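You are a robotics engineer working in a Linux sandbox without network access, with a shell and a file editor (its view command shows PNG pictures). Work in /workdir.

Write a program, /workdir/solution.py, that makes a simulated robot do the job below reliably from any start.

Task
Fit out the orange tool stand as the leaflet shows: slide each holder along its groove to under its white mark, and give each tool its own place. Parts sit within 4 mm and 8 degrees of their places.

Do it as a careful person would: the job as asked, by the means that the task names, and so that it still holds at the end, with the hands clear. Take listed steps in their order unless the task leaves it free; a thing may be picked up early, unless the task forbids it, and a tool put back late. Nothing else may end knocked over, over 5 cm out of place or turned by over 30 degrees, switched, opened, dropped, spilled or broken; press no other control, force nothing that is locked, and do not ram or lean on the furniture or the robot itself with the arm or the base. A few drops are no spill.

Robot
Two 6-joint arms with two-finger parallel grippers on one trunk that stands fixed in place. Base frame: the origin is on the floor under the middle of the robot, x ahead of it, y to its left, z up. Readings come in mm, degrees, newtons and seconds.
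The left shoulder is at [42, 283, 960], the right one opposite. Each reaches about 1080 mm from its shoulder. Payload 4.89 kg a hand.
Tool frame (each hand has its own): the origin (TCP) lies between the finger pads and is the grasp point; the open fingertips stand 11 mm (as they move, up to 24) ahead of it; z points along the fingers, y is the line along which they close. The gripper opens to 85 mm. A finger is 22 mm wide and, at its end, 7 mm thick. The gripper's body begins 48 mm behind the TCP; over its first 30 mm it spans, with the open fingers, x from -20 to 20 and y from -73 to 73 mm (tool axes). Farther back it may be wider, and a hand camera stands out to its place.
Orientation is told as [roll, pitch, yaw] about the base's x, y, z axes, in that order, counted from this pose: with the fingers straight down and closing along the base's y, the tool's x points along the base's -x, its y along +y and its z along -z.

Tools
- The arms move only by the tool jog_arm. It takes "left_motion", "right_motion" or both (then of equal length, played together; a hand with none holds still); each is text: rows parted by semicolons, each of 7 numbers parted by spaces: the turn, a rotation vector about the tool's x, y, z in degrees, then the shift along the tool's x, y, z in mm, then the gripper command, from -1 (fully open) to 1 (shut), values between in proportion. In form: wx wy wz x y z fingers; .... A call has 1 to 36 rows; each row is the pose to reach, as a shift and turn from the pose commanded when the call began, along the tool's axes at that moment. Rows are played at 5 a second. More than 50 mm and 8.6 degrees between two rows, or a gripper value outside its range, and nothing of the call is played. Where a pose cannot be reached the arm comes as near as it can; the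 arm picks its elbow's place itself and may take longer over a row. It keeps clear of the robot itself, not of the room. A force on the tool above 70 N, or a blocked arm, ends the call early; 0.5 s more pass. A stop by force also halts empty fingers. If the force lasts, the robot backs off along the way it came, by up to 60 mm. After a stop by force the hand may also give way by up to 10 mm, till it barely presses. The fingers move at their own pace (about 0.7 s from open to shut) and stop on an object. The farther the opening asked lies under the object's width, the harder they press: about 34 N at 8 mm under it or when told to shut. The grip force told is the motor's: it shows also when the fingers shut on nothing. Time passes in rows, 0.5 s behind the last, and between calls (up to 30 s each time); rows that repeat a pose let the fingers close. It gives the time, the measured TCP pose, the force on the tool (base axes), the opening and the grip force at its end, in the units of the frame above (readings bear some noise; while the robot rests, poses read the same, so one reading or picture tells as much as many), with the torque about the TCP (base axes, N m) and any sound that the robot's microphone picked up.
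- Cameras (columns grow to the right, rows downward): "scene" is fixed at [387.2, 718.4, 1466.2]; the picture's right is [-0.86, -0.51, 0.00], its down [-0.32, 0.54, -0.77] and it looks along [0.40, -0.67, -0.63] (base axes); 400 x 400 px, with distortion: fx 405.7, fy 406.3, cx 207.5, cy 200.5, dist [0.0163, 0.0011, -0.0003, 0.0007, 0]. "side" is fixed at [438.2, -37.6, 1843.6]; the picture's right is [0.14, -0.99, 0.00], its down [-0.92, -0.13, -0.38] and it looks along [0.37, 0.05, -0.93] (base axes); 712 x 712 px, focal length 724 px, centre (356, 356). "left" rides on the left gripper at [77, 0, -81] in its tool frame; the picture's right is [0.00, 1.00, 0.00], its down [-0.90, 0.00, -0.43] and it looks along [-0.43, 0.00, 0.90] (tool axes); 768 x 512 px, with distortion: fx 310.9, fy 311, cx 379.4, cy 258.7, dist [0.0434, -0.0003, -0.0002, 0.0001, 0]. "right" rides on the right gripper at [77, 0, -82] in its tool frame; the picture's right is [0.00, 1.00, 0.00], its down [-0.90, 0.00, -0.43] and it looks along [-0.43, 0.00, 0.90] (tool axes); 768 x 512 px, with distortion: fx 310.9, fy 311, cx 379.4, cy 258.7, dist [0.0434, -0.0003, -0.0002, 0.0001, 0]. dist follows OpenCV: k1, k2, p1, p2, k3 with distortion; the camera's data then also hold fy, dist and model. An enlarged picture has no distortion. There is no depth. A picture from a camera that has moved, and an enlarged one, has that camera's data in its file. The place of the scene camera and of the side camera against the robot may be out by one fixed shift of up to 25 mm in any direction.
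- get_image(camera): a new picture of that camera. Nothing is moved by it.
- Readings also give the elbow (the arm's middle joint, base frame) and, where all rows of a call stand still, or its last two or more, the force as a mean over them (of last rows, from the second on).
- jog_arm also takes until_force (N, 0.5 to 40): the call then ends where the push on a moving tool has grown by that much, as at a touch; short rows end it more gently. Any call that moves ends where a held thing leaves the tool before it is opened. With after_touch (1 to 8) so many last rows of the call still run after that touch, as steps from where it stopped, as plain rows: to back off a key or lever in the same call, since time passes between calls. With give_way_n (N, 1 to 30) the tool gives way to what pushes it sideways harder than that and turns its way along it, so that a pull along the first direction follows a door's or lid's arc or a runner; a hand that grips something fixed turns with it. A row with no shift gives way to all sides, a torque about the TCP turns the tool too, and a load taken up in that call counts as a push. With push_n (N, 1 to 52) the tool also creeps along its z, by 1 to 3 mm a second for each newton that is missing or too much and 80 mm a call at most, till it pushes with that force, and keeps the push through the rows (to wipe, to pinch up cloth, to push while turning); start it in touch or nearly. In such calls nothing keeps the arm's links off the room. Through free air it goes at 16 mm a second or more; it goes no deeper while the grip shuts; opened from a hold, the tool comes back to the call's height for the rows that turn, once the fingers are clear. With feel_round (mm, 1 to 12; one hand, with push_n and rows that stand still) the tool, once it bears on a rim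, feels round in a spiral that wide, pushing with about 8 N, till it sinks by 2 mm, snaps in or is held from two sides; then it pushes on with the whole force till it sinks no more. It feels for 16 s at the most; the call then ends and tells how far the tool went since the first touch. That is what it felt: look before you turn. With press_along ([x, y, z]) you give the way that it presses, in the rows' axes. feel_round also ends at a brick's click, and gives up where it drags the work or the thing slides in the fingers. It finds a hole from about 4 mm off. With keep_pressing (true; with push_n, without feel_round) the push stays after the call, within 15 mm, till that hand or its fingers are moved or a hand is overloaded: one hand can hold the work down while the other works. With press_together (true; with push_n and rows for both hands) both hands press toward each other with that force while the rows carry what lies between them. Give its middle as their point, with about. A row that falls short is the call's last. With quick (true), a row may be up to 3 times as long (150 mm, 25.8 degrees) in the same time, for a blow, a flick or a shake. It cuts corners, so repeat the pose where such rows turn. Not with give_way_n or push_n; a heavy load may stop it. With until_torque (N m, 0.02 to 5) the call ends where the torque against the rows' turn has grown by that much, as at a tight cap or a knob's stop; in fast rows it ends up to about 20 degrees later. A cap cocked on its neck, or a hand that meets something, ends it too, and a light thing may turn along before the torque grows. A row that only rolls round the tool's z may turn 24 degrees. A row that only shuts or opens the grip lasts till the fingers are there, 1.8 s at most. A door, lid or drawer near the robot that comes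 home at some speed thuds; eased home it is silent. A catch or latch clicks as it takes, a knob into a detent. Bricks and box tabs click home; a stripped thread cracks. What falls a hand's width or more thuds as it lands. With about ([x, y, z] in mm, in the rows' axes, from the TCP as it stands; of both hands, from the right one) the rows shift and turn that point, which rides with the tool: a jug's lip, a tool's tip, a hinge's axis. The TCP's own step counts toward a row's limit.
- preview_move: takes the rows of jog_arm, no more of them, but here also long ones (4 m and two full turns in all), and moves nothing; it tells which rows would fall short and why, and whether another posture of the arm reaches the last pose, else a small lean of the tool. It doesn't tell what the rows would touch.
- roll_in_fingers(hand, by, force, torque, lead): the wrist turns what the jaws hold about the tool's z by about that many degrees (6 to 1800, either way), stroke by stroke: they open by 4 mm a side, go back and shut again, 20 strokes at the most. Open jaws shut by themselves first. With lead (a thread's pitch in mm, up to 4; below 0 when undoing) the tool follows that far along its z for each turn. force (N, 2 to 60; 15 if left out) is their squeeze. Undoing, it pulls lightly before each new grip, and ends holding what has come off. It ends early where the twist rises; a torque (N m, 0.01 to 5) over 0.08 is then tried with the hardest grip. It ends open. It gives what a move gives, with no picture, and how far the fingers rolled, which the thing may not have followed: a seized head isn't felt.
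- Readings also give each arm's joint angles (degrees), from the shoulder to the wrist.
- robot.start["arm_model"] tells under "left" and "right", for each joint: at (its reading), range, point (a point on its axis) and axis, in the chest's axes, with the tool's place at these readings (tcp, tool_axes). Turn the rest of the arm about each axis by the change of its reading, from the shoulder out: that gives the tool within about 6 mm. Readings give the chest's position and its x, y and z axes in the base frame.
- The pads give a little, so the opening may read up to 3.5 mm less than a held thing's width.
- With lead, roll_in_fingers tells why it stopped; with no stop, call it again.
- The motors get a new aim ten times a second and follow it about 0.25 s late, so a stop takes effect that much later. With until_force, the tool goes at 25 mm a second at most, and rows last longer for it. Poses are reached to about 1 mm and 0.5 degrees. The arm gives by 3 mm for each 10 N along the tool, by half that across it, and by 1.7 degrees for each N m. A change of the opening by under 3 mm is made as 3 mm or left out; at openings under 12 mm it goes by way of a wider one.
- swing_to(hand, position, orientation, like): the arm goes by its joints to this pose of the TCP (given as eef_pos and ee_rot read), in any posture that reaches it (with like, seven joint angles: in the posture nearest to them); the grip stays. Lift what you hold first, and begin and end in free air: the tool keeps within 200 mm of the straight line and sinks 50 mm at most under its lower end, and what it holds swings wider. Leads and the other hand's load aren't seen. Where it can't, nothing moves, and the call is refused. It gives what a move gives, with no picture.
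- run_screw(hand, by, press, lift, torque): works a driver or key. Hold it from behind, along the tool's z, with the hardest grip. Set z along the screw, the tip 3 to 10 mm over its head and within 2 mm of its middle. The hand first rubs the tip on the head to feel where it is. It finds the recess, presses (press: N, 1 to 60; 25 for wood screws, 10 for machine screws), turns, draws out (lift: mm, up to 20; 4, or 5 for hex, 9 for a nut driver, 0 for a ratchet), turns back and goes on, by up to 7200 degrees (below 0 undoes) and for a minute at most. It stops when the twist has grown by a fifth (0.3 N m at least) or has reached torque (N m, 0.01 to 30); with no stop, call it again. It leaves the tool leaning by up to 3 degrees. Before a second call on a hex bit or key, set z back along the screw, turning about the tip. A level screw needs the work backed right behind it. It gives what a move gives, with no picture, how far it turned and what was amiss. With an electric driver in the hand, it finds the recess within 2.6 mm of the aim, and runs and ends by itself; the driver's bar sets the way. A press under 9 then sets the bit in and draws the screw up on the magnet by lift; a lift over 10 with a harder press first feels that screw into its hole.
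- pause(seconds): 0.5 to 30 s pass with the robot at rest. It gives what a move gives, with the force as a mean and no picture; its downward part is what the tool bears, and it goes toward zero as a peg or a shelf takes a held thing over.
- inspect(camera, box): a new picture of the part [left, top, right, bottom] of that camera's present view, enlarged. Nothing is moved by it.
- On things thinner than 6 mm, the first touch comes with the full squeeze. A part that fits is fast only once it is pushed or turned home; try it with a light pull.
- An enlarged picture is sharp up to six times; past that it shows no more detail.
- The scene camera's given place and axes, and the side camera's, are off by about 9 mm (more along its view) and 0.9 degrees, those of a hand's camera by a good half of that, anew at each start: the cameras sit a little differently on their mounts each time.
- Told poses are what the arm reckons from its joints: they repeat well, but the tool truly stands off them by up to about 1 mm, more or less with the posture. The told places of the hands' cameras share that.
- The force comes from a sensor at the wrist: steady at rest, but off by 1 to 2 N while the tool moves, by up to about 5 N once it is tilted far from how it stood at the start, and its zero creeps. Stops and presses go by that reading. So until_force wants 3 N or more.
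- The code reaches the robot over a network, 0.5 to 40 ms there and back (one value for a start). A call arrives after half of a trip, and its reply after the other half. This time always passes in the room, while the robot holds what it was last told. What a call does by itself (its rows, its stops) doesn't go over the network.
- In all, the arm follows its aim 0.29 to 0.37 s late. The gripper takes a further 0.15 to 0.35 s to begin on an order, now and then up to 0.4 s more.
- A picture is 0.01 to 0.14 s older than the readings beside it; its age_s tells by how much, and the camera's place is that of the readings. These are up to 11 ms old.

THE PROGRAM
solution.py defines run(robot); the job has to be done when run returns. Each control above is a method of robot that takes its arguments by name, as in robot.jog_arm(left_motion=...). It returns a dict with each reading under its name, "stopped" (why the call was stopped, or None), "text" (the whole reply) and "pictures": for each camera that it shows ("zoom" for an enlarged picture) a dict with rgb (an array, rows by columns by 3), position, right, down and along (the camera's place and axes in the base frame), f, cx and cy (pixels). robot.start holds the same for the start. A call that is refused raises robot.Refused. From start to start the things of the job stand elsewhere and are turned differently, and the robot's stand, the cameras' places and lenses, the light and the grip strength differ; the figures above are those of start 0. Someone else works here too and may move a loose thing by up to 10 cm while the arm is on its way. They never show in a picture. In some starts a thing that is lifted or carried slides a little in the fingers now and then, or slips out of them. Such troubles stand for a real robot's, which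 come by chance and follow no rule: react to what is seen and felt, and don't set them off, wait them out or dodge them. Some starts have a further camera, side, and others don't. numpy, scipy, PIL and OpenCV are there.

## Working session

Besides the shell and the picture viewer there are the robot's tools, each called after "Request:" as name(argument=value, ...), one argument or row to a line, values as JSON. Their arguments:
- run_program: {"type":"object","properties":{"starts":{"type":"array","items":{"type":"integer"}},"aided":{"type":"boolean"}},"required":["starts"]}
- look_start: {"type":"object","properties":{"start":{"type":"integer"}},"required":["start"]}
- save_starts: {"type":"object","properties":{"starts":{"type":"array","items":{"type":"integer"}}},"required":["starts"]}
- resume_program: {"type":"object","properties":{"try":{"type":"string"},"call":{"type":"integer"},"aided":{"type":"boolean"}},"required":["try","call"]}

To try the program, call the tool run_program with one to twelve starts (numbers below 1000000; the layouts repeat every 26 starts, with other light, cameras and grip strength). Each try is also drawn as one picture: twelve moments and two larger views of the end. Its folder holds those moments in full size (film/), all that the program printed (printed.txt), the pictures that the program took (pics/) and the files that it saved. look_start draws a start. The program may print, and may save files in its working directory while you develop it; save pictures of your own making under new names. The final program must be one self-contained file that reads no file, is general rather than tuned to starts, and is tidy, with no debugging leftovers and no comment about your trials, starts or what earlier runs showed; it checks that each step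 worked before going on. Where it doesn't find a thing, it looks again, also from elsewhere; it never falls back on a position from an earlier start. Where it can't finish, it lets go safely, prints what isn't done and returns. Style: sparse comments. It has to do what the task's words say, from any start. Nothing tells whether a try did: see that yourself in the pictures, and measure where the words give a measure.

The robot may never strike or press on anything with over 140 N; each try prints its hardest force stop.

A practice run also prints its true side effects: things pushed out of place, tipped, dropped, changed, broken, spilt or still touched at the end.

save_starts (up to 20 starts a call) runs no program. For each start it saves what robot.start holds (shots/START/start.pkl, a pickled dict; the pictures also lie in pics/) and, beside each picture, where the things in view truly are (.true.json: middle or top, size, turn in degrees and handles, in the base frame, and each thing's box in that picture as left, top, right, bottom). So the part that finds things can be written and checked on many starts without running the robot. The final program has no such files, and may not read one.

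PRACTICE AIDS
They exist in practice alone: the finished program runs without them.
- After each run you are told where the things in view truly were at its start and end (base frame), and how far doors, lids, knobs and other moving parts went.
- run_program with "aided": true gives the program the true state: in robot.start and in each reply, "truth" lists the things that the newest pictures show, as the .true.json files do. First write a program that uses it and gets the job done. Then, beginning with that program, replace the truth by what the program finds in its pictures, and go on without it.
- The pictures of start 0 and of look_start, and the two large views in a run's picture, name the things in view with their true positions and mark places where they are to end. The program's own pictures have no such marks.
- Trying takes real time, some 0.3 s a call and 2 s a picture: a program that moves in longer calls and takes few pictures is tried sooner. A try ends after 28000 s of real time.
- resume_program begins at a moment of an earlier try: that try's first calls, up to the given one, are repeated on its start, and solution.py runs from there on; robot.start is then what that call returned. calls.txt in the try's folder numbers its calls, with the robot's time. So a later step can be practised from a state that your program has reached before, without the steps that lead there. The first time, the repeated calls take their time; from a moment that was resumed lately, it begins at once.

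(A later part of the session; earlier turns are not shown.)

Request:
run_program(
  starts=[15,24,23,9],
)

```text
start 15: the program ran to its end; ended at 1796 s after 730 calls; force stops 0; side effects: ts file on the floor; picture: runs/038_start15/film.png
truly, at the start (base frame, mm): beech tool rack middle [923.0, -325.0, 766.0], turned -26.0 degrees; walnut centre rack middle [1040.0, -39.0, 766.0], turned 1.0 degrees; slatwall peg middle [592.0, -141.0, 763.0], turned -171.0 degrees; slatwall peg middle [669.0, -15.0, 763.0], turned 164.0 degrees; black slatwall pocket middle [486.0, -23.0, 766.0], turned 101.0 degrees; red bradawl middle [734.0, -44.0, 751.0], turned 175.0 degrees; green scriber middle [893.0, -58.0, 751.0], turned 154.0 degrees; blue file middle [805.0, -125.0, 751.0], turned 175.0 degrees; silver cone centre middle [864.0, -173.0, 780.0], turned -172.0 degrees; black cup centre middle [654.0, -189.0, 779.0], turned 167.0 degrees; gold ring centre middle [1044.0, -150.0, 777.0], turned 113.0 degrees; small sanding disc middle [335.0, -133.0, 795.0], turned -180.0 degrees; yellow tape roll middle [356.0, -281.0, 752.0], turned -65.0 degrees; small cork block middle [402.0, -57.0, 754.0], turned -102.0 degrees; leaflet middle [700.0, -537.0, 1003.0], turned -180.0 degrees
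truly, at the end (base frame, mm): beech tool rack middle [860.0, -209.0, 933.0], turned -180.0 degrees; walnut centre rack middle [735.0, -209.0, 855.0], turned -180.0 degrees; slatwall peg middle [625.0, -200.0, 933.0], turned -180.0 degrees; slatwall peg middle [522.0, -200.0, 933.0], turned -180.0 degrees; black slatwall pocket middle [575.0, -209.0, 777.0], turned 180.0 degrees; red bradawl middle [897.0, -199.0, 936.0], turned 59.0 degrees; green scriber middle [859.0, -200.0, 929.0], turned 59.0 degrees; blue file middle [217.0, -534.0, 11.0], turned 97.0 degrees; silver cone centre middle [773.0, -199.0, 857.0], turned 149.0 degrees; black cup centre middle [735.0, -200.0, 857.0], turned 116.0 degrees; gold ring centre middle [697.0, -200.0, 855.0], turned -12.0 degrees; small sanding disc middle [626.0, -216.0, 916.0], turned -180.0 degrees; yellow tape roll middle [522.0, -209.0, 903.0], turned 2.0 degrees; small cork block middle [576.0, -204.0, 788.0], turned -180.0 degrees; leaflet middle [700.0, -537.0, 1003.0], turned -180.0 degrees
Not done: the blue tool, because the blue tool is not to be found.

start 24: the program ran to its end; ended at 1167 s after 482 calls; force stops 0; side effects: none; picture: runs/038_start24/film.png
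truly, at the start (base frame, mm): beech tool rack middle [913.0, -76.0, 766.0], turned 45.0 degrees; walnut centre rack middle [1040.0, -297.0, 766.0], turned 51.0 degrees; slatwall peg middle [703.0, -429.0, 763.0], turned -112.0 degrees; slatwall peg middle [560.0, -371.0, 763.0], turned -143.0 degrees; black slatwall pocket middle [572.0, -688.0, 766.0], turned 19.0 degrees; red bradawl middle [712.0, -318.0, 751.0], turned -126.0 degrees; green scriber middle [846.0, -288.0, 751.0], turned -133.0 degrees; blue file middle [755.0, -268.0, 751.0], turned -135.0 degrees; silver cone centre middle [822.0, -182.0, 780.0], turned 171.0 degrees; black cup centre middle [882.0, -476.0, 779.0], turned -114.0 degrees; gold ring centre middle [1050.0, -409.0, 777.0], turned 173.0 degrees; small sanding disc middle [472.0, -635.0, 795.0], turned -135.0 degrees; yellow tape roll middle [496.0, -464.0, 752.0], turned -84.0 degrees; small cork block middle [548.0, -565.0, 754.0], turned -54.0 degrees
truly, at the end (base frame, mm): beech tool rack middle [897.0, -317.0, 933.0], turned -135.0 degrees; walnut centre rack middle [808.0, -407.0, 855.0], turned -135.0 degrees; slatwall peg middle [653.0, -550.0, 933.0], turned -135.0 degrees; slatwall peg middle [725.0, -478.0, 933.0], turned -135.0 degrees; black slatwall pocket middle [696.0, -519.0, 777.0], turned -135.0 degrees; red bradawl middle [918.0, -284.0, 936.0], turned 105.0 degrees; green scriber middle [890.0, -311.0, 929.0], turned 104.0 degrees; blue file middle [1112.0, -379.0, 751.0], turned 149.0 degrees; silver cone centre middle [828.0, -374.0, 857.0], turned 72.0 degrees; black cup centre middle [802.0, -400.0, 857.0], turned 76.0 degrees; gold ring centre middle [776.0, -427.0, 855.0], turned 121.0 degrees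; small sanding disc middle [735.0, -489.0, 916.0], turned 45.0 degrees; yellow tape roll middle [660.0, -556.0, 902.0], turned 46.0 degrees; small cork block middle [694.0, -516.0, 789.0], turned -135.0 degrees
Not done: the blue tool, because the blue tool is out of reach.

start 23: the program ran to its end; ended at 1064 s after 498 calls; force stops 0; side effects: none; picture: runs/038_start23/film.png
truly, at the start (base frame, mm): beech tool rack middle [812.0, 448.0, 766.0], turned -89.0 degrees; walnut centre rack middle [720.0, 358.0, 766.0], turned -81.0 degrees; slatwall peg middle [710.0, 10.0, 763.0], turned -89.0 degrees; slatwall peg middle [820.0, 5.0, 763.0], turned -124.0 degrees; black slatwall pocket middle [768.0, -119.0, 766.0], turned 157.0 degrees; red bradawl middle [816.0, 74.0, 751.0], turned -86.0 degrees; green scriber middle [768.0, 194.0, 751.0], turned -88.0 degrees; blue file middle [787.0, 143.0, 751.0], turned -96.0 degrees; silver cone centre middle [745.0, 218.0, 752.0], turned -103.0 degrees; black cup centre middle [699.0, 258.0, 751.0], turned -112.0 degrees; gold ring centre middle [962.0, 334.0, 777.0], turned 29.0 degrees; small sanding disc middle [833.0, -315.0, 795.0], turned -90.0 degrees; yellow tape roll middle [730.0, -278.0, 752.0], turned -87.0 degrees; small cork block middle [910.0, -270.0, 754.0], turned 25.0 degrees; walnut segment middle [710.0, 564.0, 751.0], turned -87.0 degrees; walnut segment middle [768.0, 564.0, 751.0], turned -91.0 degrees
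truly, at the end (base frame, mm): beech tool rack middle [909.0, 209.0, 933.0], turned -90.0 degrees; walnut centre rack middle [909.0, 85.0, 855.0], turned -90.0 degrees; slatwall peg middle [900.0, -25.0, 933.0], turned -90.0 degrees; slatwall peg middle [900.0, -127.0, 933.0], turned -90.0 degrees; black slatwall pocket middle [909.0, -75.0, 777.0], turned -90.0 degrees; red bradawl middle [899.0, 247.0, 936.0], turned 90.0 degrees; green scriber middle [899.0, 210.0, 929.0], turned 89.0 degrees; blue file middle [899.0, 171.0, 924.0], turned 150.0 degrees; silver cone centre middle [901.0, 122.0, 857.0], turned 102.0 degrees; black cup centre middle [900.0, 84.0, 857.0], turned -134.0 degrees; gold ring centre middle [900.0, 47.0, 855.0], turned 96.0 degrees; small sanding disc middle [915.0, -24.0, 916.0], turned -97.0 degrees; yellow tape roll middle [909.0, -129.0, 903.0], turned 91.0 degrees; small cork block middle [905.0, -75.0, 789.0], turned 90.0 degrees

start 9: the program ran to its end; ended at 1222 s after 566 calls; force stops 0; side effects: none; picture: runs/038_start9/film.png
truly, at the start (base frame, mm): beech tool rack middle [756.0, 267.0, 766.0], turned 78.0 degrees; walnut centre rack middle [690.0, 393.0, 766.0], turned 166.0 degrees; slatwall peg middle [799.0, -20.0, 763.0], turned -109.0 degrees; slatwall peg middle [763.0, -128.0, 763.0], turned -113.0 degrees; black slatwall pocket middle [653.0, -225.0, 766.0], turned 163.0 degrees; red bradawl middle [713.0, 51.0, 751.0], turned -90.0 degrees; green scriber middle [703.0, 154.0, 751.0], turned -84.0 degrees; blue file middle [702.0, 99.0, 751.0], turned -91.0 degrees; silver cone centre middle [954.0, 86.0, 780.0], turned -6.0 degrees; black cup centre middle [689.0, 267.0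, 779.0], turned -77.0 degrees; gold ring centre middle [953.0, 407.0, 777.0], turned 65.0 degrees; small sanding disc middle [783.0, -365.0, 795.0], turned -90.0 degrees; yellow tape roll middle [665.0, -360.0, 752.0], turned -43.0 degrees; small cork block middle [850.0, -296.0, 754.0], turned 28.0 degrees
truly, at the end (base frame, mm): beech tool rack middle [859.0, 157.0, 933.0], turned -90.0 degrees; walnut centre rack middle [859.0, 35.0, 855.0], turned -90.0 degrees; slatwall peg middle [850.0, -177.0, 933.0], turned -90.0 degrees; slatwall peg middle [850.0, -78.0, 933.0], turned -90.0 degrees; black slatwall pocket middle [859.0, -124.0, 777.0], turned -90.0 degrees; red bradawl middle [849.0, 196.0, 936.0], turned 88.0 degrees; green scriber middle [849.0, 159.0, 929.0], turned 89.0 degrees; blue file middle [849.0, 121.0, 924.0], turned 103.0 degrees; silver cone centre middle [850.0, 73.0, 857.0], turned -42.0 degrees; black cup centre middle [849.0, 35.0, 857.0], turned 157.0 degrees; gold ring centre middle [849.0, -2.0, 855.0], turned -10.0 degrees; small sanding disc middle [869.0, -78.0, 916.0], turned -94.0 degrees; yellow tape roll middle [859.0, -177.0, 903.0], turned 91.0 degrees; small cork block middle [856.0, -124.0, 789.0], turned -90.0 degrees
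Not done: the disc, because the inner peg is not on the stand.
```

```bash
cd /workdir && cat lg.sh ov.sh lk.sh && ./ov.sh 038_start15 | cut -c1-220 | head -120
```

```text
#!/bin/bash
# lg.sh run from to [exclude]
awk -v a=$2 -v b=$3 '{n=substr($1,2)+0; if($1~/^\[/ && n>=a && n<=b) print}' runs/$1/log.txt | grep -v "${4:-zzzz}" | grep -v "   ! take\|   ! confirm\|jog . 6 F.*None" | sed 's/| t:.*//; s/stopped in row \([0-9]*\) ([a-z ]*): the force.*/stop \1/; s/stopped in row \([0-9]*\) ([a-z ]*)/stop \1/; s/ t[0-9]* c[0-9]*\]//; s/  */ /g; s/\[ /[/g' | cut -c1-140
#!/bin/bash
for r in "$@"; do echo "== $r"; grep "  ! do\|handover \|seek\|found\|TEXT\|  put\|REFUSED\|FAULT" runs/$r/log.txt | grep -v "! seek\|! handover" | sed 's/ t[0-9]* c[0-9]*\]//; s/\[ */[/g; s/  */ /g; s/\(\.[0-9]\)[0-9]/\1/g; s/\(handover [a-z]*\).*/\1/; s/\(put .*\]\) \[.*/\1/; s/! do the /!/; s/\(found [a-z ]*\)\[[^]]*\] \[[^ ]* [^ ]* [^ ]* /\1[/; s/\.[0-9]*//g; s/^\[//' | grep -v "left the fingers\|seek" | cut -c1-90 | tr '\n' ';'; echo; done
#!/bin/bash
# lk.sh run from to: look numbers between calls
awk -v a=$2 -v b=$3 '/ look /{n=substr($1,2)+0; if(n>=a && n<=b) printf "%s ",$5}' runs/$1/log.txt
== 038_start15
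95 put silver centre [476 -36 779];105 handover left;118 handover right;188 put blue tool [500 -65 750];205 found gold centre [-83 331 5];232 put blue tool [305 -59 750];241 found gold centre [-113 271 6];285 !silver cen
```

```bash
cd /workdir && sed -n '/^def rakes/,$p' src/i_plan.py && cat src/g_hand.py && cat dev_log.py
```

```text
def rakes(shop, part):
    """For each arm the pick by which the longest tool on the bench stands out the farthest from the fingers."""
    tools = [other for other in shop.loose_parts() if "tool" in other.name and other is not part]
    for tool in sorted(tools, key=lambda tool: tool.shape.low[2])[:1]:
        reach = apply(inv(tool.model.grasps[0]), [tool.shape.low[2] * EZ])[:, 0, 2]
        yield from filter(None, (Options(shop, arm, tool, lifts(tool.T), BACK).pick(-reach / 6) for arm in shop.arms))


def stroke(shop, arm, part, ways, costs, rake=None):
    """The best push of a part to one of its landings, with the shut fingers or the tip of a rake, which is a pick."""
    rng, count, opening = shop.rng, 60000, rake.width if rake else 0
    load = moved(rake.hold, rake.part.model.balls) if rake else np.zeros((0, 4))
    tip = apply(rake.hold, (rake.part.shape.low[2] + 10) * EZ) if rake else fingertip(0) * EZ
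    pusher, chance = np.vstack([load, gripper(opening)]), np.exp((costs.min() - costs) / 3)
    i, T = rng.choice(len(ways), count, p=chance / chance.sum()), np.tile(np.eye(4), (count, 1, 1))
    T[:, :3, :3], along = Rotation.random(count, random_state=rng).as_matrix(), unit(ways[i])
    back = np.linspace(0, part.shape.radius + 10, 20)[:, None, None] * along
    middle = np.r_[apply(part.T, part.model.balance)[:2], shop.board.T[2, 3] + 8]
    clear = np.argmax(part.shape.distance(apply(inv(part.T), middle - back[::-1])) < 12, axis=0)
    T[:, :3, 3] = middle - back[-np.maximum(clear, 1), np.arange(count)] - T[:, :3, :3] @ tip
    keep = np.flatnonzero(reachable(arm.hand, T) & (T[:, 2, :3] @ unit(tip) < -0.25))[:4000]
    i, T, along = i[keep], T[keep], along[keep]
    balls = moved(T, pusher)
    T[:, 2, 3] += shop.board.T[2, 3] + rng.uniform(3, 9, len(T)) - np.min(balls[..., 2] - balls[..., 3], axis=1, initial=np.inf)
    balls, ahead = moved(inv(part.T) @ T, pusher), (along @ part.T[:3, :3])[:, None]

    def gap_after(length):
        return np.min(part.shape.distance(balls[..., :3] + length[:, None, None] * ahead) - balls[..., 3], axis=1, initial=np.inf)

    gap = gap_after(np.zeros(len(T)))
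    keep = np.flatnonzero((gap > 4) & (gap_after(gap + 8) < -3))
    i, T, along, gap = i[keep], T[keep], along[keep], gap[keep]
    tools = np.array([T] * 5)
    tools[..., :3, 3] += np.array([0, 0, 0.33, 0.67, 1])[:, None, None] * (ways[i] + (gap[:, None] + 5) * along)
    tools[0, :, 2, 3] += 50
    carried = np.min([gaps(moved(row, load), shop.bodies(part)) for row in tools], axis=0)
    rating = Rating(shop, arm, part, tools, opening, opening, 50 * EZ - 15 * along, carried, margin=1)
    cost = rating.cost + costs[i] + (apply(T, [tip])[:, 0, 2] - shop.board.T[2, 3]) / 3
    if rake:
        cost += 10 * np.sum(T[:, :3, :3] @ rake.hold[:3, 2] * along, axis=1) ** 2
    if cost.min(initial=np.inf) < np.inf:
        n = np.argmin(cost)
        return Stroke(cost[n], arm, rating.tools[:, n], rating.q[:, n], ways[i[n]], rake, (rake.blockers if rake else []) + rating.blockers(n))


def hand_gaps(hand, opening, hands, widths):
    """How far a hand that lets go and draws back keeps from each of other hands that come to take hold."""
    def swept(width):
        return np.concatenate([gripper(width + SPARE)[..., ::2, :], gripper(width)[..., 1::2, :],
                               moved(shift(0, 0, -40), gripper(width + SPARE)[..., 1::2, :])], axis=-2)

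    mine = moved(hand, swept(opening))
    return np.array([(cdist(balls[:, :3], mine[:, :3]) - balls[:, 3:] - mine[:, 3]).min() for balls in moved(hands, swept(widths))])


def handover(shop, giver, places):
    """Where the giver holds its load out, how the other arm takes it, and whether that suits the load's place.
    If it does not, it lets the giver take the load back in a way that does."""
    taker, part, rng = giver.other, giver.load, shop.rng
    grasps, width, own = part.model.grasps
    back, onward = (own + places[shop.arms.index(arm)].clear_cost for arm in (giver, taker))
    k = np.unique(np.r_[np.argsort(onward)[:100], rng.choice(np.flatnonzero(width > THIN), 500)])
    hands = part.model.symmetries[rng.integers(len(part.model.symmetries), size=len(k))] @ grasps[k]

    def crowding(hand, opening):
        gap = hand_gaps(hand, opening, hands, width[k])
        return np.where(gap > 5, 4 * np.clip(1 - gap / 30, 0, 1), np.inf)

    cost = np.min([onward[k]] + [own[k] + 20 + back[j] + crowding(grasps[j], width[j]) for j in np.argsort(back)[:24:4]], axis=0)
    cost += crowding(inv(giver.hold), giver.opening)
    if cost.min() == np.inf:
        raise Trouble(f"the {part.name} cannot be passed from hand to hand")
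    chance = np.exp(-cost + cost.min())
    i = rng.choice(len(k), 40000, p=chance / chance.sum())
    T = shop.board.T @ twists(np.c_[Rotation.random(len(i), random_state=rng).as_rotvec(degrees=True),
                                    rng.uniform((*BENCH_LOW + (60, 130), 100), (0, 500, 400), (len(i), 3))])
    keep = np.flatnonzero(reachable(giver.hand, T @ inv(giver.hold)) & reachable(taker.hand, T @ hands[i]))[:1500]
    i, T = i[keep], T[keep]
    giving = Rating(shop, giver, part, (T @ inv(giver.hold))[None], giver.opening, giver.opening + SPARE, APART, margin=15,
                    carried=gaps(moved(T, part.model.balls + (0, 0, 0, 20)), shop.bodies(part)))
    taking = Rating(shop, taker, part, (T @ hands[i])[None], width[k[i]], width[k[i]] + SPARE, APART, margin=15)
    a, b = (arm.balls(rating.q[0], WIDE_OPEN)[:, np.r_[:33, -9:0]] for arm, rating in ((giver, giving), (taker, taking)))
    free = np.minimum(ball_gaps(a[:, :33], b), ball_gaps(a, b[:, :33])) > 50
    cost = cost[i] + giving.cost + taking.cost + T[:, 2, 3] / 100 + norm((giving.q[0] - giver.q) * STRIDE) / 1000
    cost = np.where(free & ~giving.blocked.any(axis=1) & ~taking.blocked.any(axis=1), cost, np.inf)
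    if cost.min(initial=np.inf) == np.inf:
        raise Trouble(f"there is no room to pass the {part.name} from hand to hand")
    n = np.argmin(cost)
    return giving.q[0, n], Pick(taker, part, cost[n], hands[i[n]], inv(hands[i[n]]), width[k[i[n]]], [(taking, n)]), onward[k[i[n]]] < np.inf


# ---------------------------------------------------------------- moving

class Trouble(Exception):
    """A step did not go as planned. weight is what that takes from the patience with the step."""
    weight = 1


class Dropped(Trouble):
    weight = 0.6


class Missed(Trouble):
    pass


class Moved(Trouble):
    weight = 0.4


class Stuck(Trouble):
    weight = 3


STRIDE = np.array([14, 14, 9, 5, 5, 3.0])


class Arm:
    """One arm: its readings, the pose it was last told, its camera and what it holds."""

    def __init__(self, robot, hand, rng):
        self.robot, self.hand, self.rng = robot, hand, rng
        self.mount, self.asked = np.eye(4), WIDE_OPEN
        self.other = self.load = self.hold = self.pick = None
        self.read(robot.start)
        self.aim = self.T
        self.side, self.rest = FLIP[hand][1, 1], self.q

    def read(self, reply):
        rot, place, self.opening, force, angles = (reply[f"{self.hand}_{key}"] for key in
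                                                   ("ee_rot", "eef_pos", "opening", "contact_force", "joint angles"))
        self.T = pose(Rotation.from_euler("xyz", rot, degrees=True).as_matrix(), place) @ FINGERS_DOWN
        self.force, self.q = np.array(force, float), np.delete(np.array(angles, float), 2)

    @property
    def parked(self):
        return np.abs(self.q - self.rest).max() < 3

    def look(self):
        """An undistorted picture of the camera's whole view."""
        rows, columns = self.robot.start["pictures"][self.hand]["rgb"].shape[:2]
        reply = self.robot.inspect(camera=self.hand, box=[0, 0, columns, rows])
        balls = [arm.balls(arm.q[None], arm.opening)[0] for arm in (self, self.other)]
        return View(reply["pictures"]["zoom"], self.T, self.mount, np.vstack([balls[0][:-3], balls[1]]))

    def play(self, poses, **options):
        """Takes the tool through the poses. Returns False if it was stopped on the way."""
        while poses:
            back, rows = inv(self.aim), []
            for T in poses[:36]:
                if apart(self.aim, T)[1] > 150:
                    break
                step = back @ T
                rows.append(" ".join(f"{v:.4f}" for v in (*np.degrees(rotvec(step)), *step[:3, 3], 1 - self.asked / 42.5)))
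            reply = self.robot.jog_arm(**{self.hand + "_motion": ";".join(rows)}, **options)
            if not self.arrived(reply, poses[len(rows) - 1]):
                return False
            poses = poses[len(rows):]
        return True

    def arrived(self, reply, T):
        self.read(reply)
        distance, degrees = apart(T, self.T)
        there = not reply["stopped"] and distance < 8 and degrees < 4
        self.aim = T if there else self.T
        if self.load and self.pick.width > THIN and self.opening < self.asked + 2.5:
            raise Dropped(f"the {self.load.name} left the fingers")
        return there

    def unbend(self, q):
        """Swings by the joints to q, which lies just past the straight wrist that the tool's poses cannot lead through."""
        T = tool_poses(self.hand, q)[0]
        turns = Rotation.from_matrix((T @ inv(FINGERS_DOWN))[:3, :3]).as_euler("xyz", degrees=True)
        try:
            return self.arrived(self.robot.swing_to(hand=self.hand, position=T[:3, 3].tolist(), orientation=turns.tolist(),
                                                    like=np.insert(q, 2, 0).tolist()), T)
        except self.robot.Refused:
            return False

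    def grip(self, opening):
        self.asked = float(np.clip(opening, 0, WIDE_OPEN))
        self.play([self.aim])

    def line(self, T, step=40.0, **options):
        distance, degrees = apart(self.aim, T)
        return self.play(blend(self.aim, T, int(max(distance / step, degrees / min(step, 7))) + 1) + [T], **options)

    def reach(self, T):
        """Goes straight to a pose and makes up for what the arm falls short by."""
        if self.line(T) and sum(apart(T, self.T)) > 0.3:
            self.aim = self.T
            self.play([T, T])

    def feel(self, direction):
        """Presses lightly along a direction, feels round for an opening and goes into it."""
        self.play([self.aim], push_n=3, feel_round=4, press_along=(direction @ self.aim[:3, :3]).tolist())
        self.aim = self.T

    def balls(self, q, opening, load=None):
        """The arm, the balls of a load in the tool's frame, and the gripper, for rows of joint angles."""
        T = tool_poses(self.hand, q)
        carried = [] if load is None else [moved(T, load)]
        return np.concatenate([arm_balls(self.hand, q), *carried, moved(T, gripper(opening))], axis=1)

    def own_gap(self, balls, other_q):
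        """How far these balls keep from the trunk, the arm's own links and the other arm."""
        body = np.concatenate([balls[:, :33], balls[:, -9:]], axis=1)
        other = self.other.balls(other_q[None], WIDE_OPEN)
        return np.min([(balls[:, 20:, 0] - balls[:, 20:, 3]).min(axis=1) - 200,
                       3 * ball_gaps(balls[:, -3:], balls[:, :24]) + 35, 3 * ball_gaps(balls[:, -31:-3], balls[:, :20]) - 30,
                       ball_gaps(body, np.concatenate([other[:, :33], other[:, -9:]], axis=1)) - 35], axis=0)

    def clearance(self, q, bodies):
        load = moved(self.hold, self.load.model.balls) if self.load else None
        balls = self.balls(q, max(self.opening, self.asked), load)
        return np.minimum(gaps(balls, bodies).min(axis=1, initial=FAR), self.own_gap(balls, self.other.q))

    def way(self, goal, bodies, allowed=None):
        """Joint angles to pass on a free way to goal, or None. allowed tells where the tool may go."""
        ends = np.array([self.q, goal])
        tips, room = tool_poses(self.hand, ends)[:, :3, 3], self.clearance(ends, bodies)

        def free(q):
            places = tool_poses(self.hand, q)[:, :3, 3]
            away = norm(places[:, None] - tips)
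            good = self.clearance(q, bodies) > np.minimum((room - 1 + 0.12 * away).min(axis=1), 16)
            return good if allowed is None else good & (allowed(places) | (away.min(axis=1) < 60))

        def free_between(a, b):
            q, change = np.linspace(a, b, int(norm((b - a) * STRIDE) / 14) + 3), np.abs(b - a)
            return (a[4] * b[4] > 0 or change[4] > 0.6 * change.max()) and free(q[::4]).all() and free(q).all()

        def shortened(nodes):
            way, i = [], 0
            while i < len(nodes) - 1:
                i = next(j for j in range(len(nodes) - 1, i, -1) if j == i + 1 or free_between(nodes[i], nodes[j]))
                way.append(nodes[i])
            return way

        if free_between(*ends):
            return [goal]
        nodes, known = ends, {}
        for count in 400, 800, 1600, 1600:
            share = np.clip(self.rng.uniform(-0.3, 1.3, (count, 1)), 0, 1)
            straight, size = ends[0] + share * (ends[1] - ends[0]), self.rng.uniform(0.05, 1, (count, 1))
            T = tool_poses(self.hand, straight)
            T[:, :3, 3] += size * self.rng.uniform((-350, -250, -40), (120, 250, 350), (count, 3))
            T[:, :3, :3] = Rotation.from_rotvec(0.25 * size * self.rng.normal(size=(count, 3))).as_matrix() @ T[:, :3, :3]
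            q = joints(self.hand, T, np.sign(straight[:, 4]))
            if ends[0, 4] * ends[1, 4] < 0:
                near = np.c_[q[:, :3], straight[::-1, 3], np.full(count, 30), straight[::-1, 5]][:count // 4]
                q = np.vstack([q[count // 4:], near, near * (1, 1, 1, 1, -1, 1)])
            q = q[~np.isnan(q[:, 0])]
            nodes = np.vstack([nodes, q[free(q)]])
            length = cdist(nodes * STRIDE, nodes * STRIDE)
            cost = (length + 20) ** 2 * (length <= np.sort(length, axis=1)[:, min(40, len(nodes) - 1), None])
            for _ in range(150):
                for (i, j), good in known.items():
                    if not good:
                        cost[i, j] = cost[j, i] = 0
                before, path = dijkstra(cost, False, 0, return_predecessors=True)[1], [1]
                while path[-1] > 0:
                    path.append(before[path[-1]])
                if path[-1] < 0:
                    break
                edges = list(zip(path, path[1:]))
                known.update({(i, j): free_between(nodes[i], nodes[j]) for i, j in edges if (i, j) not in known})
                if all(known[edge] for edge in edges):
                    return shortened(nodes[path[::-1]])
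        return None

    def travel(self, goal, bodies, allowed=None):
        """Goes through free air to the joint angles goal."""
        way = self.way(goal, bodies, allowed)
        if way is None:
            raise Trouble("there is no free way for the arm")
        nodes = [self.q]
        for a, b in zip([self.q] + way, way):
            if a[4] * b[4] < 0:
                before, after = (a + (b - a) * (a[4] - side * LEAST_BEND * np.sign(a[4])) / (a[4] - b[4]) for side in (1, -1))
                if not (self.follow(nodes + [before]) and self.unbend(after)):
                    raise Trouble("the wrist did not swing over")
                nodes = [self.q]
            nodes.append(b)
        if not self.follow(nodes):
            raise Trouble("the arm was stopped on its way")
        self.aim = self.T

    def follow(self, nodes):
        """Takes the joints straight from node to node, slowing down at each."""
        poses, self.aim = [], self.T
        for a, b in zip(nodes, nodes[1:]):
            share = np.linspace(0, 1, 41)
            fine = tool_poses(self.hand, a + share[:, None] * (b - a))
            least = np.abs(b - a).max() / 400 + 1e-6
            time = np.cumsum([0] + [max(d / 45, r / 7.7, least) for d, r in map(apart, fine, fine[1:])])
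            steps = np.r_[0.4, np.ones(int(time[-1])), 0.5, 0.15]
            share = np.interp(np.cumsum(steps) / steps.sum() * time[-1], time, share)
            poses += list(tool_poses(self.hand, a + share[:, None] * (b - a)))
        return self.play(poses + poses[-1:])
import time as _time, pickle as _pickle, traceback as _tb
np.set_printoptions(precision=2, suppress=True, linewidth=200)
_LOG = open('log.txt', 'w', buffering=1)
_S = dict(t=0, calls=0, pics=0, shop=None)
def log(*a): print(f"[{_S['calls']} t{_S['t']:.0f} c{_time.process_time():.0f}]", *a, file=_LOG)
def six(T): return np.r_[np.degrees(rotvec(T)), T[:3, 3]]
class _Robot:
    def __init__(self, r): self.r, self.start, self.Refused = r, r.start, r.Refused
    def __getattr__(self, n):
        def call(**k):
            try: rep = getattr(self.r, n)(**k)
            except self.r.Refused as e:
                log('   REFUSED', n, str(e)[:300], k if n == 'swing_to' else ''); raise
            _S['calls'] += 1; _S['t'] = rep.get('t', _S['t'])
            if n == 'jog_arm' and (rep['stopped'] or 'until_force' in k):
                h = 'left' if 'left_motion' in k else 'right'
                log('   jog', h[0], k.get('until_force'), 'F', np.array(rep[h + '_contact_force']), 'op', rep[h + '_opening'], str(rep['stopped'])[:70], np.array(rep[h + '_joint angles']) if 'blocked' in str(rep['stopped']) else '')
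            for line in rep['text'].split('\n'):
                if 'leant' in line or 'struck' in line or 'microphone' in line or 'sound' in line: log('   TEXT', line)
            if n == 'swing_to': log('   swing', np.array(k['like']), np.array(rep[k['hand'] + '_joint angles']) - k['like'], rep['stopped'])
            if n == 'jog_arm' and rep.get('sound'): log('   sound', rep['sound'])
            return rep
        return call
def _wrap(cls, name, before=None, after=None):
    f = getattr(cls, name) if cls else globals()[name]
    def g(*a, **k):
        keep = before(*a, **k) if before else None
        try: r = f(*a, **k)
        except Trouble as e:
            log('  !', name, e); raise
        if after: after(keep, r, *a, **k)
        return r
    if cls: setattr(cls, name, g)
    else: globals()[name] = g
def _save(keep, v, arm, *a, **k):
    _S['pics'] += 1; w = _S['shop']
    _pickle.dump(dict(png=cv2.imencode('.png', v.rgb)[1], f=v.f, c=v.centre, balls=v.balls, hand=arm.hand, mount=v.mount.copy(), T=arm.T, q=arm.q, opening=arm.opening,
        load=arm.load and arm.load.name, hold=arm.hold, board=w.board.T, parts={n: (p.T, p.placed) for n, p in w.parts.items()}), open(f"v{_S['pics']:03d}.pkl", 'wb'))
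    log('   look', _S['pics'], arm.hand[0])
_wrap(Arm, 'look', None, _save)
_S['fits'] = []
_wrap(Fit, '__init__', None, lambda k, r, fit, *a, **kw: _S.__setitem__('fits', _S['fits'][-40:] + [fit]))
def _ag(n=1): return ' '.join(f'{f.agreement:.2f}/{f.seen:.0f}' for f in _S['fits'][-n:])
def _st(T): return six(inv(_S['shop'].board.T) @ T)
_wrap(Workshop, 'survey', None, lambda k, r, w: log('survey', six(w.board.T), six(w.left.mount), six(w.right.mount), '\n' + '\n'.join(f'     {n} {None if p.T is None else p.middle}' for n, p in w.parts.items())))
_wrap(Workshop, 'sight_load', lambda w, arm, v: (arm.hold, _S['fits'].clear()), lambda k, r, w, arm, v: log('  hold', six(arm.hold @ inv(k[0])), len(_S['fits']), f"{_S['fits'][0].agreement:.2f} best {max(f.agreement for f in _S['fits']):.2f}/{_S['fits'][0].seen:.0f}"))
_wrap(Workshop, 'sight_board', None, lambda k, r, w, v, near: log('  board', apply(r @ inv(w.board.T), near) - near, _ag()))
_wrap(Workshop, 'sight_holder', lambda *a: _S['fits'].clear(), lambda k, r, w, v, b, near: log('  holder', b.name, None if r is None else round((inv(w.board.T) @ b.T)[1, 3] - MARKS[b.name][0], 1), len(_S['fits']) - 1, f"{_S['fits'][1].agreement:.2f} best {max(f.agreement for f in _S['fits'][1:]):.2f}/{_S['fits'][1].seen:.0f}"))
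_wrap(Arm, 'feel', lambda arm, d: (arm.T, _S['t']), lambda k, r, arm, d: log('  feel', arm.T[:3, 3] - k[0][:3, 3], f"{_S['t'] - k[1]:.0f} s", arm.force))
_wrap(Hang, 'runs_true', None, lambda k, r, s, w, arm: log('  true', r, apply(inv(s.support.T) @ s.part.T, (0, 0, NECK)) - (0, s.mouth, s.groove), _st(s.part.T)[:3]))
_wrap(Fitter, 'let_go', lambda w, arm, *a: log('  let_go', arm.load.name, _st(arm.T @ arm.hold)[3:]))
_wrap(Workshop, 'confirm', lambda w, v, p: p.T, lambda k, r, w, v, p: log('  confirm', p.name, six(inv(k) @ p.T), f'{Fit([v], p.shape, p.T, freedoms(), w.bodies(p), (0.5,)).agreement:.2f}'))
_wrap(Workshop, 'seek', lambda w, p: log(' seek', p.name), lambda k, r, w, p: log(' found', p.name, p.middle, _st(p.T)))
_wrap(Search, 'find', None, lambda k, r, s, m, *a, **kw: log('   find', [n for n, p in _S['shop'].parts.items() if p.model is m][0], f'{r[0]:.2f}'))
_wrap(Fitter, 'take', lambda w, p: log(' take', p.part.name, p.arm.hand, f'cost {p.cost:.1f} w {p.width}', 'z', (p.part.T @ p.hand)[:3, 2], 'x', (p.part.T @ p.hand)[:3, 0]), lambda k, r, w, p: log('  held', p.arm.opening, p.arm.force))
_wrap(Fitter, 'set_down', lambda w, arm, *a: (arm.load, log(' set_down'))[0], lambda k, r, w, arm, *a: log('  put', k.name, k.middle, _st(k.T)))
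_wrap(Fitter, 'bring', lambda w, arm, s: log(' bring'), lambda k, r, w, arm, s: log('  at z', arm.T[:3, 2], 'x', arm.T[:3, 0]))
_wrap(Fitter, 'push', lambda w, p, pt, way, o: (p.T, log(' push', p.name, way))[0], lambda k, r, w, p, *a: log('  pushed', p.T[:3, 3] - k[:3, 3]))
_wrap(Fitter, 'check', None, lambda k, r, w, s: log(' check', s.part.name, s.error(), np.array(s.part.off(s.goal)), _ag()))
_wrap(Fitter, 'do', lambda w, s: log('DO', s.part.name))
_wrap(Fitter, '__init__', None, lambda k, r, w, robot: _S.__setitem__('shop', w))
_run = run
def run(robot):
    try: _run(_Robot(robot))
    except Exception:
        log(_tb.format_exc()); raise
    finally: log('end')
_wrap(None, 'handover', None, lambda k, r, w, g, p: log(' handover', g.hand, r[0], f'cost {r[1].cost:.1f}', r[1].hand[:3, 3], r[1].hand[:3, 2], r[1].start, r[2]))
_wrap(Fitter, 'grasp', None, lambda k, r, w, p: log('  grasped', p.arm.hand, p.arm.opening, p.arm.force))

_wrap(Arm, 'arrived', None, lambda k, r, arm, reply, T: None if r or reply['stopped'] or 'first touch' in reply['text'] or 'felt' in reply['text'] or apart(T, arm.T)[1] < 2 else log('   SHORT', np.array(apart(T, arm.T)), arm.q, reply['text'][:300].replace('\n', ' | ')))
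_wrap(Fitter, 'nudge', lambda w, p, *a: log(' nudge', p.name, _st(p.T)))
_wrap(None, 'stroke', None, lambda k, r, w, arm, *a: log('  stroke', arm.hand, r and (round(r.cost, 1), r.way @ w.board.T[:3, :3], _st(r.tools[1]), r.rake and r.rake.part.name, [b.name for b in r.blockers])))
```

```bash
cd /workdir && ./lg.sh 038_start15 160 480 "look\|find\|board\|jog" | head -190
```

```text
[162 pushed [-2.02 -0. -0. ]
[164 holder walnut rack -0.4 1 0.76 best 0.76/176
[164 check walnut rack [0. -0.37 -0. ] [0.37 0. ] 0.76/176
[164 DO gold centre
[164 nudge gold centre [0. 0. 97.44 -78.14 344.86 -0.36]
[164 stroke left None
[164 stroke right None
[164 stroke left (np.float64(17.9), array([0.22, -115.16, 0. ]), array([-130.68, 22.49, -16.56, -196.46, 322.51, 80.6 ]), 'blue tool', [])
[164 stroke right None
[164 take blue tool left cost -17.6 w 24.6 z [-0.06 -0.7 -0.71] x [-0.06 -0.7 0.71]
[166 confirm blue tool [0.28 -0.16 -0.01 -0.14 -0.3 1.13] 0.76
[173 grasped left 24.8 [-1.9 -1. -2.3]
[173 held 24.8 [-1.9 -1. -2.3]
[174 hold [-0.52 4.47 0.26 -3.94 -0.18 2.4 ] 2 0.79 best 0.79/146
[176 hold [0.97 -1.18 0.79 1.18 0.46 -0.77] 2 0.80 best 0.80/145
[182 hold [0.18 2.41 -0.58 -1.28 0.03 0.06] 2 0.82 best 0.82/148
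[182 set_down
[184 hold [-0.8 -1.67 -0.74 1.22 -0.36 -0.33] 2 0.79 best 0.80/150
[186 let_go blue tool [-165.39 -194.08 10.68]
[188 put blue tool [500.64 -65.23 750.37] [26.8 -112.34 -112.34 -165.98 -194.66 10.65]
[188 seek gold centre
[205 found gold centre [1062.53 -123.14 750.06] [-78.36 75.72 121.92 -83.76 331.81 5.45]
[205 nudge gold centre [-78.36 75.72 121.92 -83.76 331.81 5.45]
[205 stroke left None
[205 stroke right None
[205 stroke left (np.float64(36.6), array([-103.27, -101.32, 0. ]), array([26.22, 126.66, 69.31, -96.37, 266.45, 88.21]), 'blue tool', [])
[205 stroke right (np.float64(38.4), array([-103.27, -101.32, 0. ]), array([82.05, 152.87, 32.44, -69.91, 282.51, 107.51]), 'blue tool', [])
[205 take blue tool left cost -17.3 w 24.6 z [-0.63 -0.32 -0.71] x [-0.63 -0.32 0.71]
[209 confirm blue tool [0.32 0.03 0.05 -0.84 -0.06 0.28] 0.78
[216 grasped left 24.8 [-2.1 -3.4 -1.2]
[216 held 24.8 [-2.1 -3.4 -1.2]
[217 hold [-0.02 0.53 -0.14 -0.1 0.04 0.57] 2 0.79 best 0.79/144
[220 hold [-0.04 -0.11 0.01 0.1 0.01 -0.16] 2 0.79 best 0.79/147
[226 hold [0.32 -0.32 0.54 0.18 0.03 -0.12] 2 0.79 best 0.79/144
[226 set_down
[228 hold [-0.35 -0.24 0.31 0.28 -0.2 -0.02] 2 0.78 best 0.78/143
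[230 let_go blue tool [-169.3 -388.7 11.05]
[232 put blue tool [305.78 -59.17 750.36] [9.67 122.58 122.58 -168.88 -388.99 10.65]
[232 seek gold centre
[241 found gold centre [967. -77.99 749.56] [113.9 -0.97 -125. -113.28 271.23 6.05]
[241 take gold centre left cost 8.7 w 24.8 z [0.16 -0.62 -0.77] x [0.01 -0.78 0.63]
[243 confirm gold centre [0.13 0.26 -0.11 -0.12 0.08 -0.1 ] 0.84
[250 grasped left 24.8 [-0.7 -1.2 -4.2]
[250 held 24.8 [-0.7 -1.2 -4.2]
[250 bring
[252 at z [-0.18 -0.7 -0.69] x [0.17 0.67 -0.72]
[253 hold [-0.21 -0.59 0.28 1.3 0.02 -2.19] 2 0.85 best 0.86/115
[253 holder walnut rack -0.1 1 0.76 best 0.76/223
[258 let_go gold centre [-29.03 -2.33 78.13]
[262 holder walnut rack -0.3 1 0.85 best 0.85/193
[262 check gold centre [0.05 -0.04 0.5 ] [0.5 0.88] 0.82/93
[262 DO black centre
[262 take black centre left cost 9.2 w 21.8 z [0.3 -0.81 -0.5 ] x [-0.18 0.47 -0.87]
[264 confirm black centre [0.02 0.29 0.31 -0.8 1.45 0.34] 0.87
[271 grasped left 22.0 [-0.6 -1.6 -5.3]
[271 held 22.0 [-0.6 -1.6 -5.3]
[271 bring
[272 at z [-0.43 -0.77 -0.48] x [0.25 0.41 -0.88]
[273 hold [0.15 -0.15 -0.16 -0.7 0.03 0.35] 2 0.83 best 0.83/115
[273 holder walnut rack 0.4 1 0.77 best 0.77/210
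[278 let_go black centre [-28.86 36. 77.96]
[282 holder walnut rack 0.3 1 0.87 best 0.87/177
[282 check black centre [0.01 0.16 0.26] [0.31 0.83] 0.83/84
[282 DO silver centre
[282 take silver centre right cost 6.2 w 24.0 z [-0.1 -0.49 -0.87] x [0.18 0.85 -0.5 ]
[285 ! do the silver centre is gone
[285 DO silver centre
[287 holder walnut rack -0.5 1 0.72 best 0.72/168
[287 check walnut rack [0. -0.47 -0. ] [0.47 0. ] 0.72/168
[287 seek silver centre
[295 found silver centre [476.83 -38.59 780.38] [0. 0. 97.13 -190.16 -223.35 0.67]
[295 take silver centre right cost 5.7 w 24.0 z [-0.46 0.19 -0.87] x [0.8 -0.34 -0.5 ]
[297 confirm silver centre [-0.17 -0.38 -0.53 -0.08 0.03 0.06] 0.76
[304 grasped right 23.9 [-0.1 -0.7 -0.8]
[304 held 23.9 [-0.1 -0.7 -0.8]
[304 bring
[307 at z [-0.35 -0.38 -0.86] x [0.61 0.6 -0.52]
[308 hold [-0.53 0.06 0.46 0.09 -0.21 -0.66] 2 0.75 best 0.76/83
[308 holder walnut rack -1.0 1 0.69 best 0.69/162
[313 let_go silver centre [-27.79 72.56 78.42]
[318 holder walnut rack -0.0 1 0.77 best 0.77/183
[318 check silver centre [-0.22 0.49 1.17] [1.28 0.47] 0.64/48
[318 DO beech rack
[318 take beech rack right cost 4.9 w 53.5 z [-0.01 -0.02 -1. ] x [0.89 -0.46 -0. ]
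[321 confirm beech rack [-0.06 0.29 0.04 -0.24 -0.17 0.81] 0.79
[328 grasped right 52.4 [1. -0.6 -1. ]
[328 held 52.4 [1. -0.6 -1. ]
[329 hold [2.73 -0.48 -0.41 0.02 0.27 -0.32] 2 0.80 best 0.80/225
[329 handover right [5.32 33.41 88.03 131.77 50.08 44.03] cost 17.2 [-44.33 -58.33 10.85] [0.71 0.71 -0. ] [3.05 22.27 103.16 147.91 40.36 -
[332 hold [0.18 0.25 0.08 0.1 -0.01 -0.16] 2 0.82 best 0.82/220
[339 grasped left 22.0 [-0.6 -0.5 -2.9]
[339 let_go beech rack [-171.33 20.05 169.8 ]
[343 hold [0.32 -0.48 0.15 1.07 0.02 -1.57] 2 0.86 best 0.86/165
[343 bring
[344 REFUSED swing_to it found no way there; nothing moved {'hand': 'left', 'position': [767.2092877450982, -161.8863091153597, 1059.1216043
[344 ! bring the wrist did not swing over
[344 ! do the wrist did not swing over
[345 hold [0.03 0.09 0. -0.27 0.09 0.33] 2 0.87 best 0.88/165
[345 set_down
[347 hold [0.09 -0.04 0.19 0.17 -0.09 0.08] 2 0.85 best 0.85/162
[349 let_go beech rack [-181.55 -208.25 1.25]
[351 put beech rack [481.2 -28.69 763.67] [96.75 26.01 -120.42 -181.82 -208.4 0. ]
[351 DO beech rack
[351 take beech rack left cost 8.2 w 21.7 z [-0.69 -0.22 -0.69] x [-0.53 -0.49 0.69]
[353 confirm beech rack [-0.45 0.62 0.39 -0.54 0.38 -0.14] 0.84
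[360 grasped left 22.0 [-1.9 -2. -1.5]
[360 held 22.0 [-1.9 -2. -1.5]
[360 bring
[362 swing [27.22 46.98 0. 57.72 18.06 -16. 80.6 ] [-0.02 0.12 0. -0.12 0.24 0.2 0.1 ] None
[363 at z [0.71 -0.7 -0.04] x [0.7 0.71 0.03]
[364 hold [-0.12 -0.87 0.24 1.16 -0.05 -1.76] 2 0.90 best 0.90/162
[366 hold [-0.02 -0.02 0.02 0.01 -0.04 0.01] 2 0.91 best 0.91/165
[369 feel [-59.5 -0.3 -0.6] 13 s [-1.1 -0.9 -7. ]
[370 hold [0.04 0.01 -0.06 0. 0.07 0.02] 2 0.92 best 0.92/143
[370 true True [-2.34 -55.78 0.87] [0.03 2.77 -0.11]
[371 hold [-0. 0.02 0. -0.03 -0. 0.03] 2 0.92 best 0.92/143
[372 let_go beech rack [-4.5 159.15 170.41]
[376 holder beech rack 0.2 1 0.87 best 0.87/197
[376 check beech rack [0. 0.18 -0. ] [0.18 0. ] 0.87/197
[376 DO red tool
[376 take red tool left cost 1.9 w 24.6 z [-0.02 -0.26 -0.97] x [-0.08 -0.96 0.26]
[378 swing [16.91 47.85 0. 71.9 99.16 16. 98.23] [-0.01 -0.05 0. 0.4 1.04 -0.2 0.67] None
[380 confirm red tool [0.15 -0.56 0.18 -0.22 -0.35 1.06] 0.69
[387 grasped left 24.8 [-1.1 -0.8 -1.7]
[387 held 24.8 [-1.1 -0.8 -1.7]
[387 bring
[389 at z [0.49 -0.84 -0.24] x [-0.13 0.2 -0.97]
[390 hold [-1.41 -1.96 0.5 1.47 -0.52 -0.11] 2 0.75 best 0.75/138
[390 holder beech rack 0.4 1 0.90 best 0.90/62
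[395 let_go red tool [-28.6 198.68 190.23]
[399 holder beech rack -0.1 1 0.79 best 0.79/192
[399 check red tool [-0.93 -0.45 0.94] [1.4 1.05] 0.74/131
[399 DO green tool
[399 take green tool left cost 9.8 w 24.6 z [0.46 0.37 -0.8 ] x [-0.57 -0.57 -0.59]
[401 confirm green tool [-0.42 -1.11 -0.08 0.88 0.05 1.16] 0.72
[408 grasped left 25.9 [-0.6 1.9 -3.7]
[408 held 25.9 [-0.6 1.9 -3.7]
[409 hold [-2.52 0.26 -6.07 -0.89 -0.1 0.84] 38 0.30 best 0.71/94
[409 set_down
[412 hold [-1.9 0.18 1.61 0.28 -0.8 -0.27] 2 0.70 best 0.70/90
[414 let_go green tool [-229.95 121.5 12.11]
[416 put green tool [821.02 2.33 750.37] [75.69 58.18 58.18 -230.29 120.75 10.65]
[416 take green tool left cost 3.8 w 24.6 z [0. -0. -1.] x [0.26 0.97 -0. ]
[418 confirm green tool [0.1 0.22 -0.02 0.61 -0.1 1.79] 0.74
[425 grasped left 24.8 [-0.6 0. -1.6]
[425 held 24.8 [-0.6 0. -1.6]
[425 bring
[426 at z [0.5 -0.87 0.01] x [-0.01 -0.02 -1. ]
[427 hold [-0.25 -1.17 0.87 -0.98 -0.04 0.66] 2 0.75 best 0.75/135
[427 holder beech rack None 1 0.81 best 0.81/26
[432 let_go green tool [-28.55 160.63 190.45]
[436 holder beech rack -0.3 1 0.91 best 0.91/160
[436 check green tool [0.99 0.23 1.05] [1.47 0.16] 0.68/124
[436 DO blue tool
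[436 take blue tool left cost 9.7 w 24.6 z [-0.7 0.11 -0.71] x [-0.7 0.11 0.71]
[438 confirm blue tool [0.1 0.28 -0.06 0.19 -0.18 -0.07] 0.76
[445 ! grasp the fingers missed the blue tool
[445 ! do the fingers missed the blue tool
[445 DO blue tool
[447 holder beech rack -0.4 1 0.87 best 0.87/160
[447 check beech rack [0. -0.39 -0. ] [0.39 0. ] 0.87/160
[447 seek blue tool
[455 found blue tool [281.91 -50.9 750.64] [12.35 121.67 120.27 -176.9 -412.9 10.87]
[455 take blue tool left cost 5.9 w 24.6 z [0.21 -0.05 -0.98] x [0.93 -0.3 0.22]
[457 swing [38.07 15.81 0. 102.02 90.9 -16. 18.05] [0.03 0.09 0. -0.02 0.6 0.1 0.35] None
[460 confirm blue tool [-0.22 -0.68 -0.2 0.47 0.08 -0.8 ] 0.79
[467 grasped left 24.8 [-0.6 0.1 -1.7]
[467 held 24.8 [-0.6 0.1 -1.7]
[468 hold [-0.33 -0.99 -0.47 0.82 -0.17 -0.13] 2 0.82 best 0.82/131
[468 set_down
[469 REFUSED swing_to it found no way there; nothing moved {'hand': 'left', 'position': [344.12777819055026, -217.6597182042996, 1035.892482
[469 ! set_down the wrist did not swing over
[469 ! do the wrist did not swing over
[470 hold [0.49 -0.41 0.06 0.31 0.18 0. ] 2 0.82 best 0.83/131
[470 set_down
[471 REFUSED swing_to it found no way there; nothing moved {'hand': 'left', 'position': [425.6627649307792, -222.98755531986814, 1038.039938
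[471 ! set_down the wrist did not swing over
[472 hold [0.08 0.22 -0.11 -0.06 0.06 -0.05] 2 0.83 best 0.83/132
[472 set_down
[473 REFUSED swing_to it found no way there; nothing moved {'hand': 'left', 'position': [281.69004254861045, -203.46483169759236, 1031.82833
[473 ! set_down the wrist did not swing over
[474 let_go blue tool [58.21 -378.13 183.64]
[476 DO blue tool
[478 swing [28.42 38.15 0. 85.32 49.48 16. 66.85] [-0.02 0.05 0. -0.02 -0.58 -0.2 -0.65] None
[480 holder beech rack -0.2 1 0.83 best 0.83/159
[480 check beech rack [0. -0.25 -0. ] [0.25 0. ] 0.83/159
[480 seek blue tool
```

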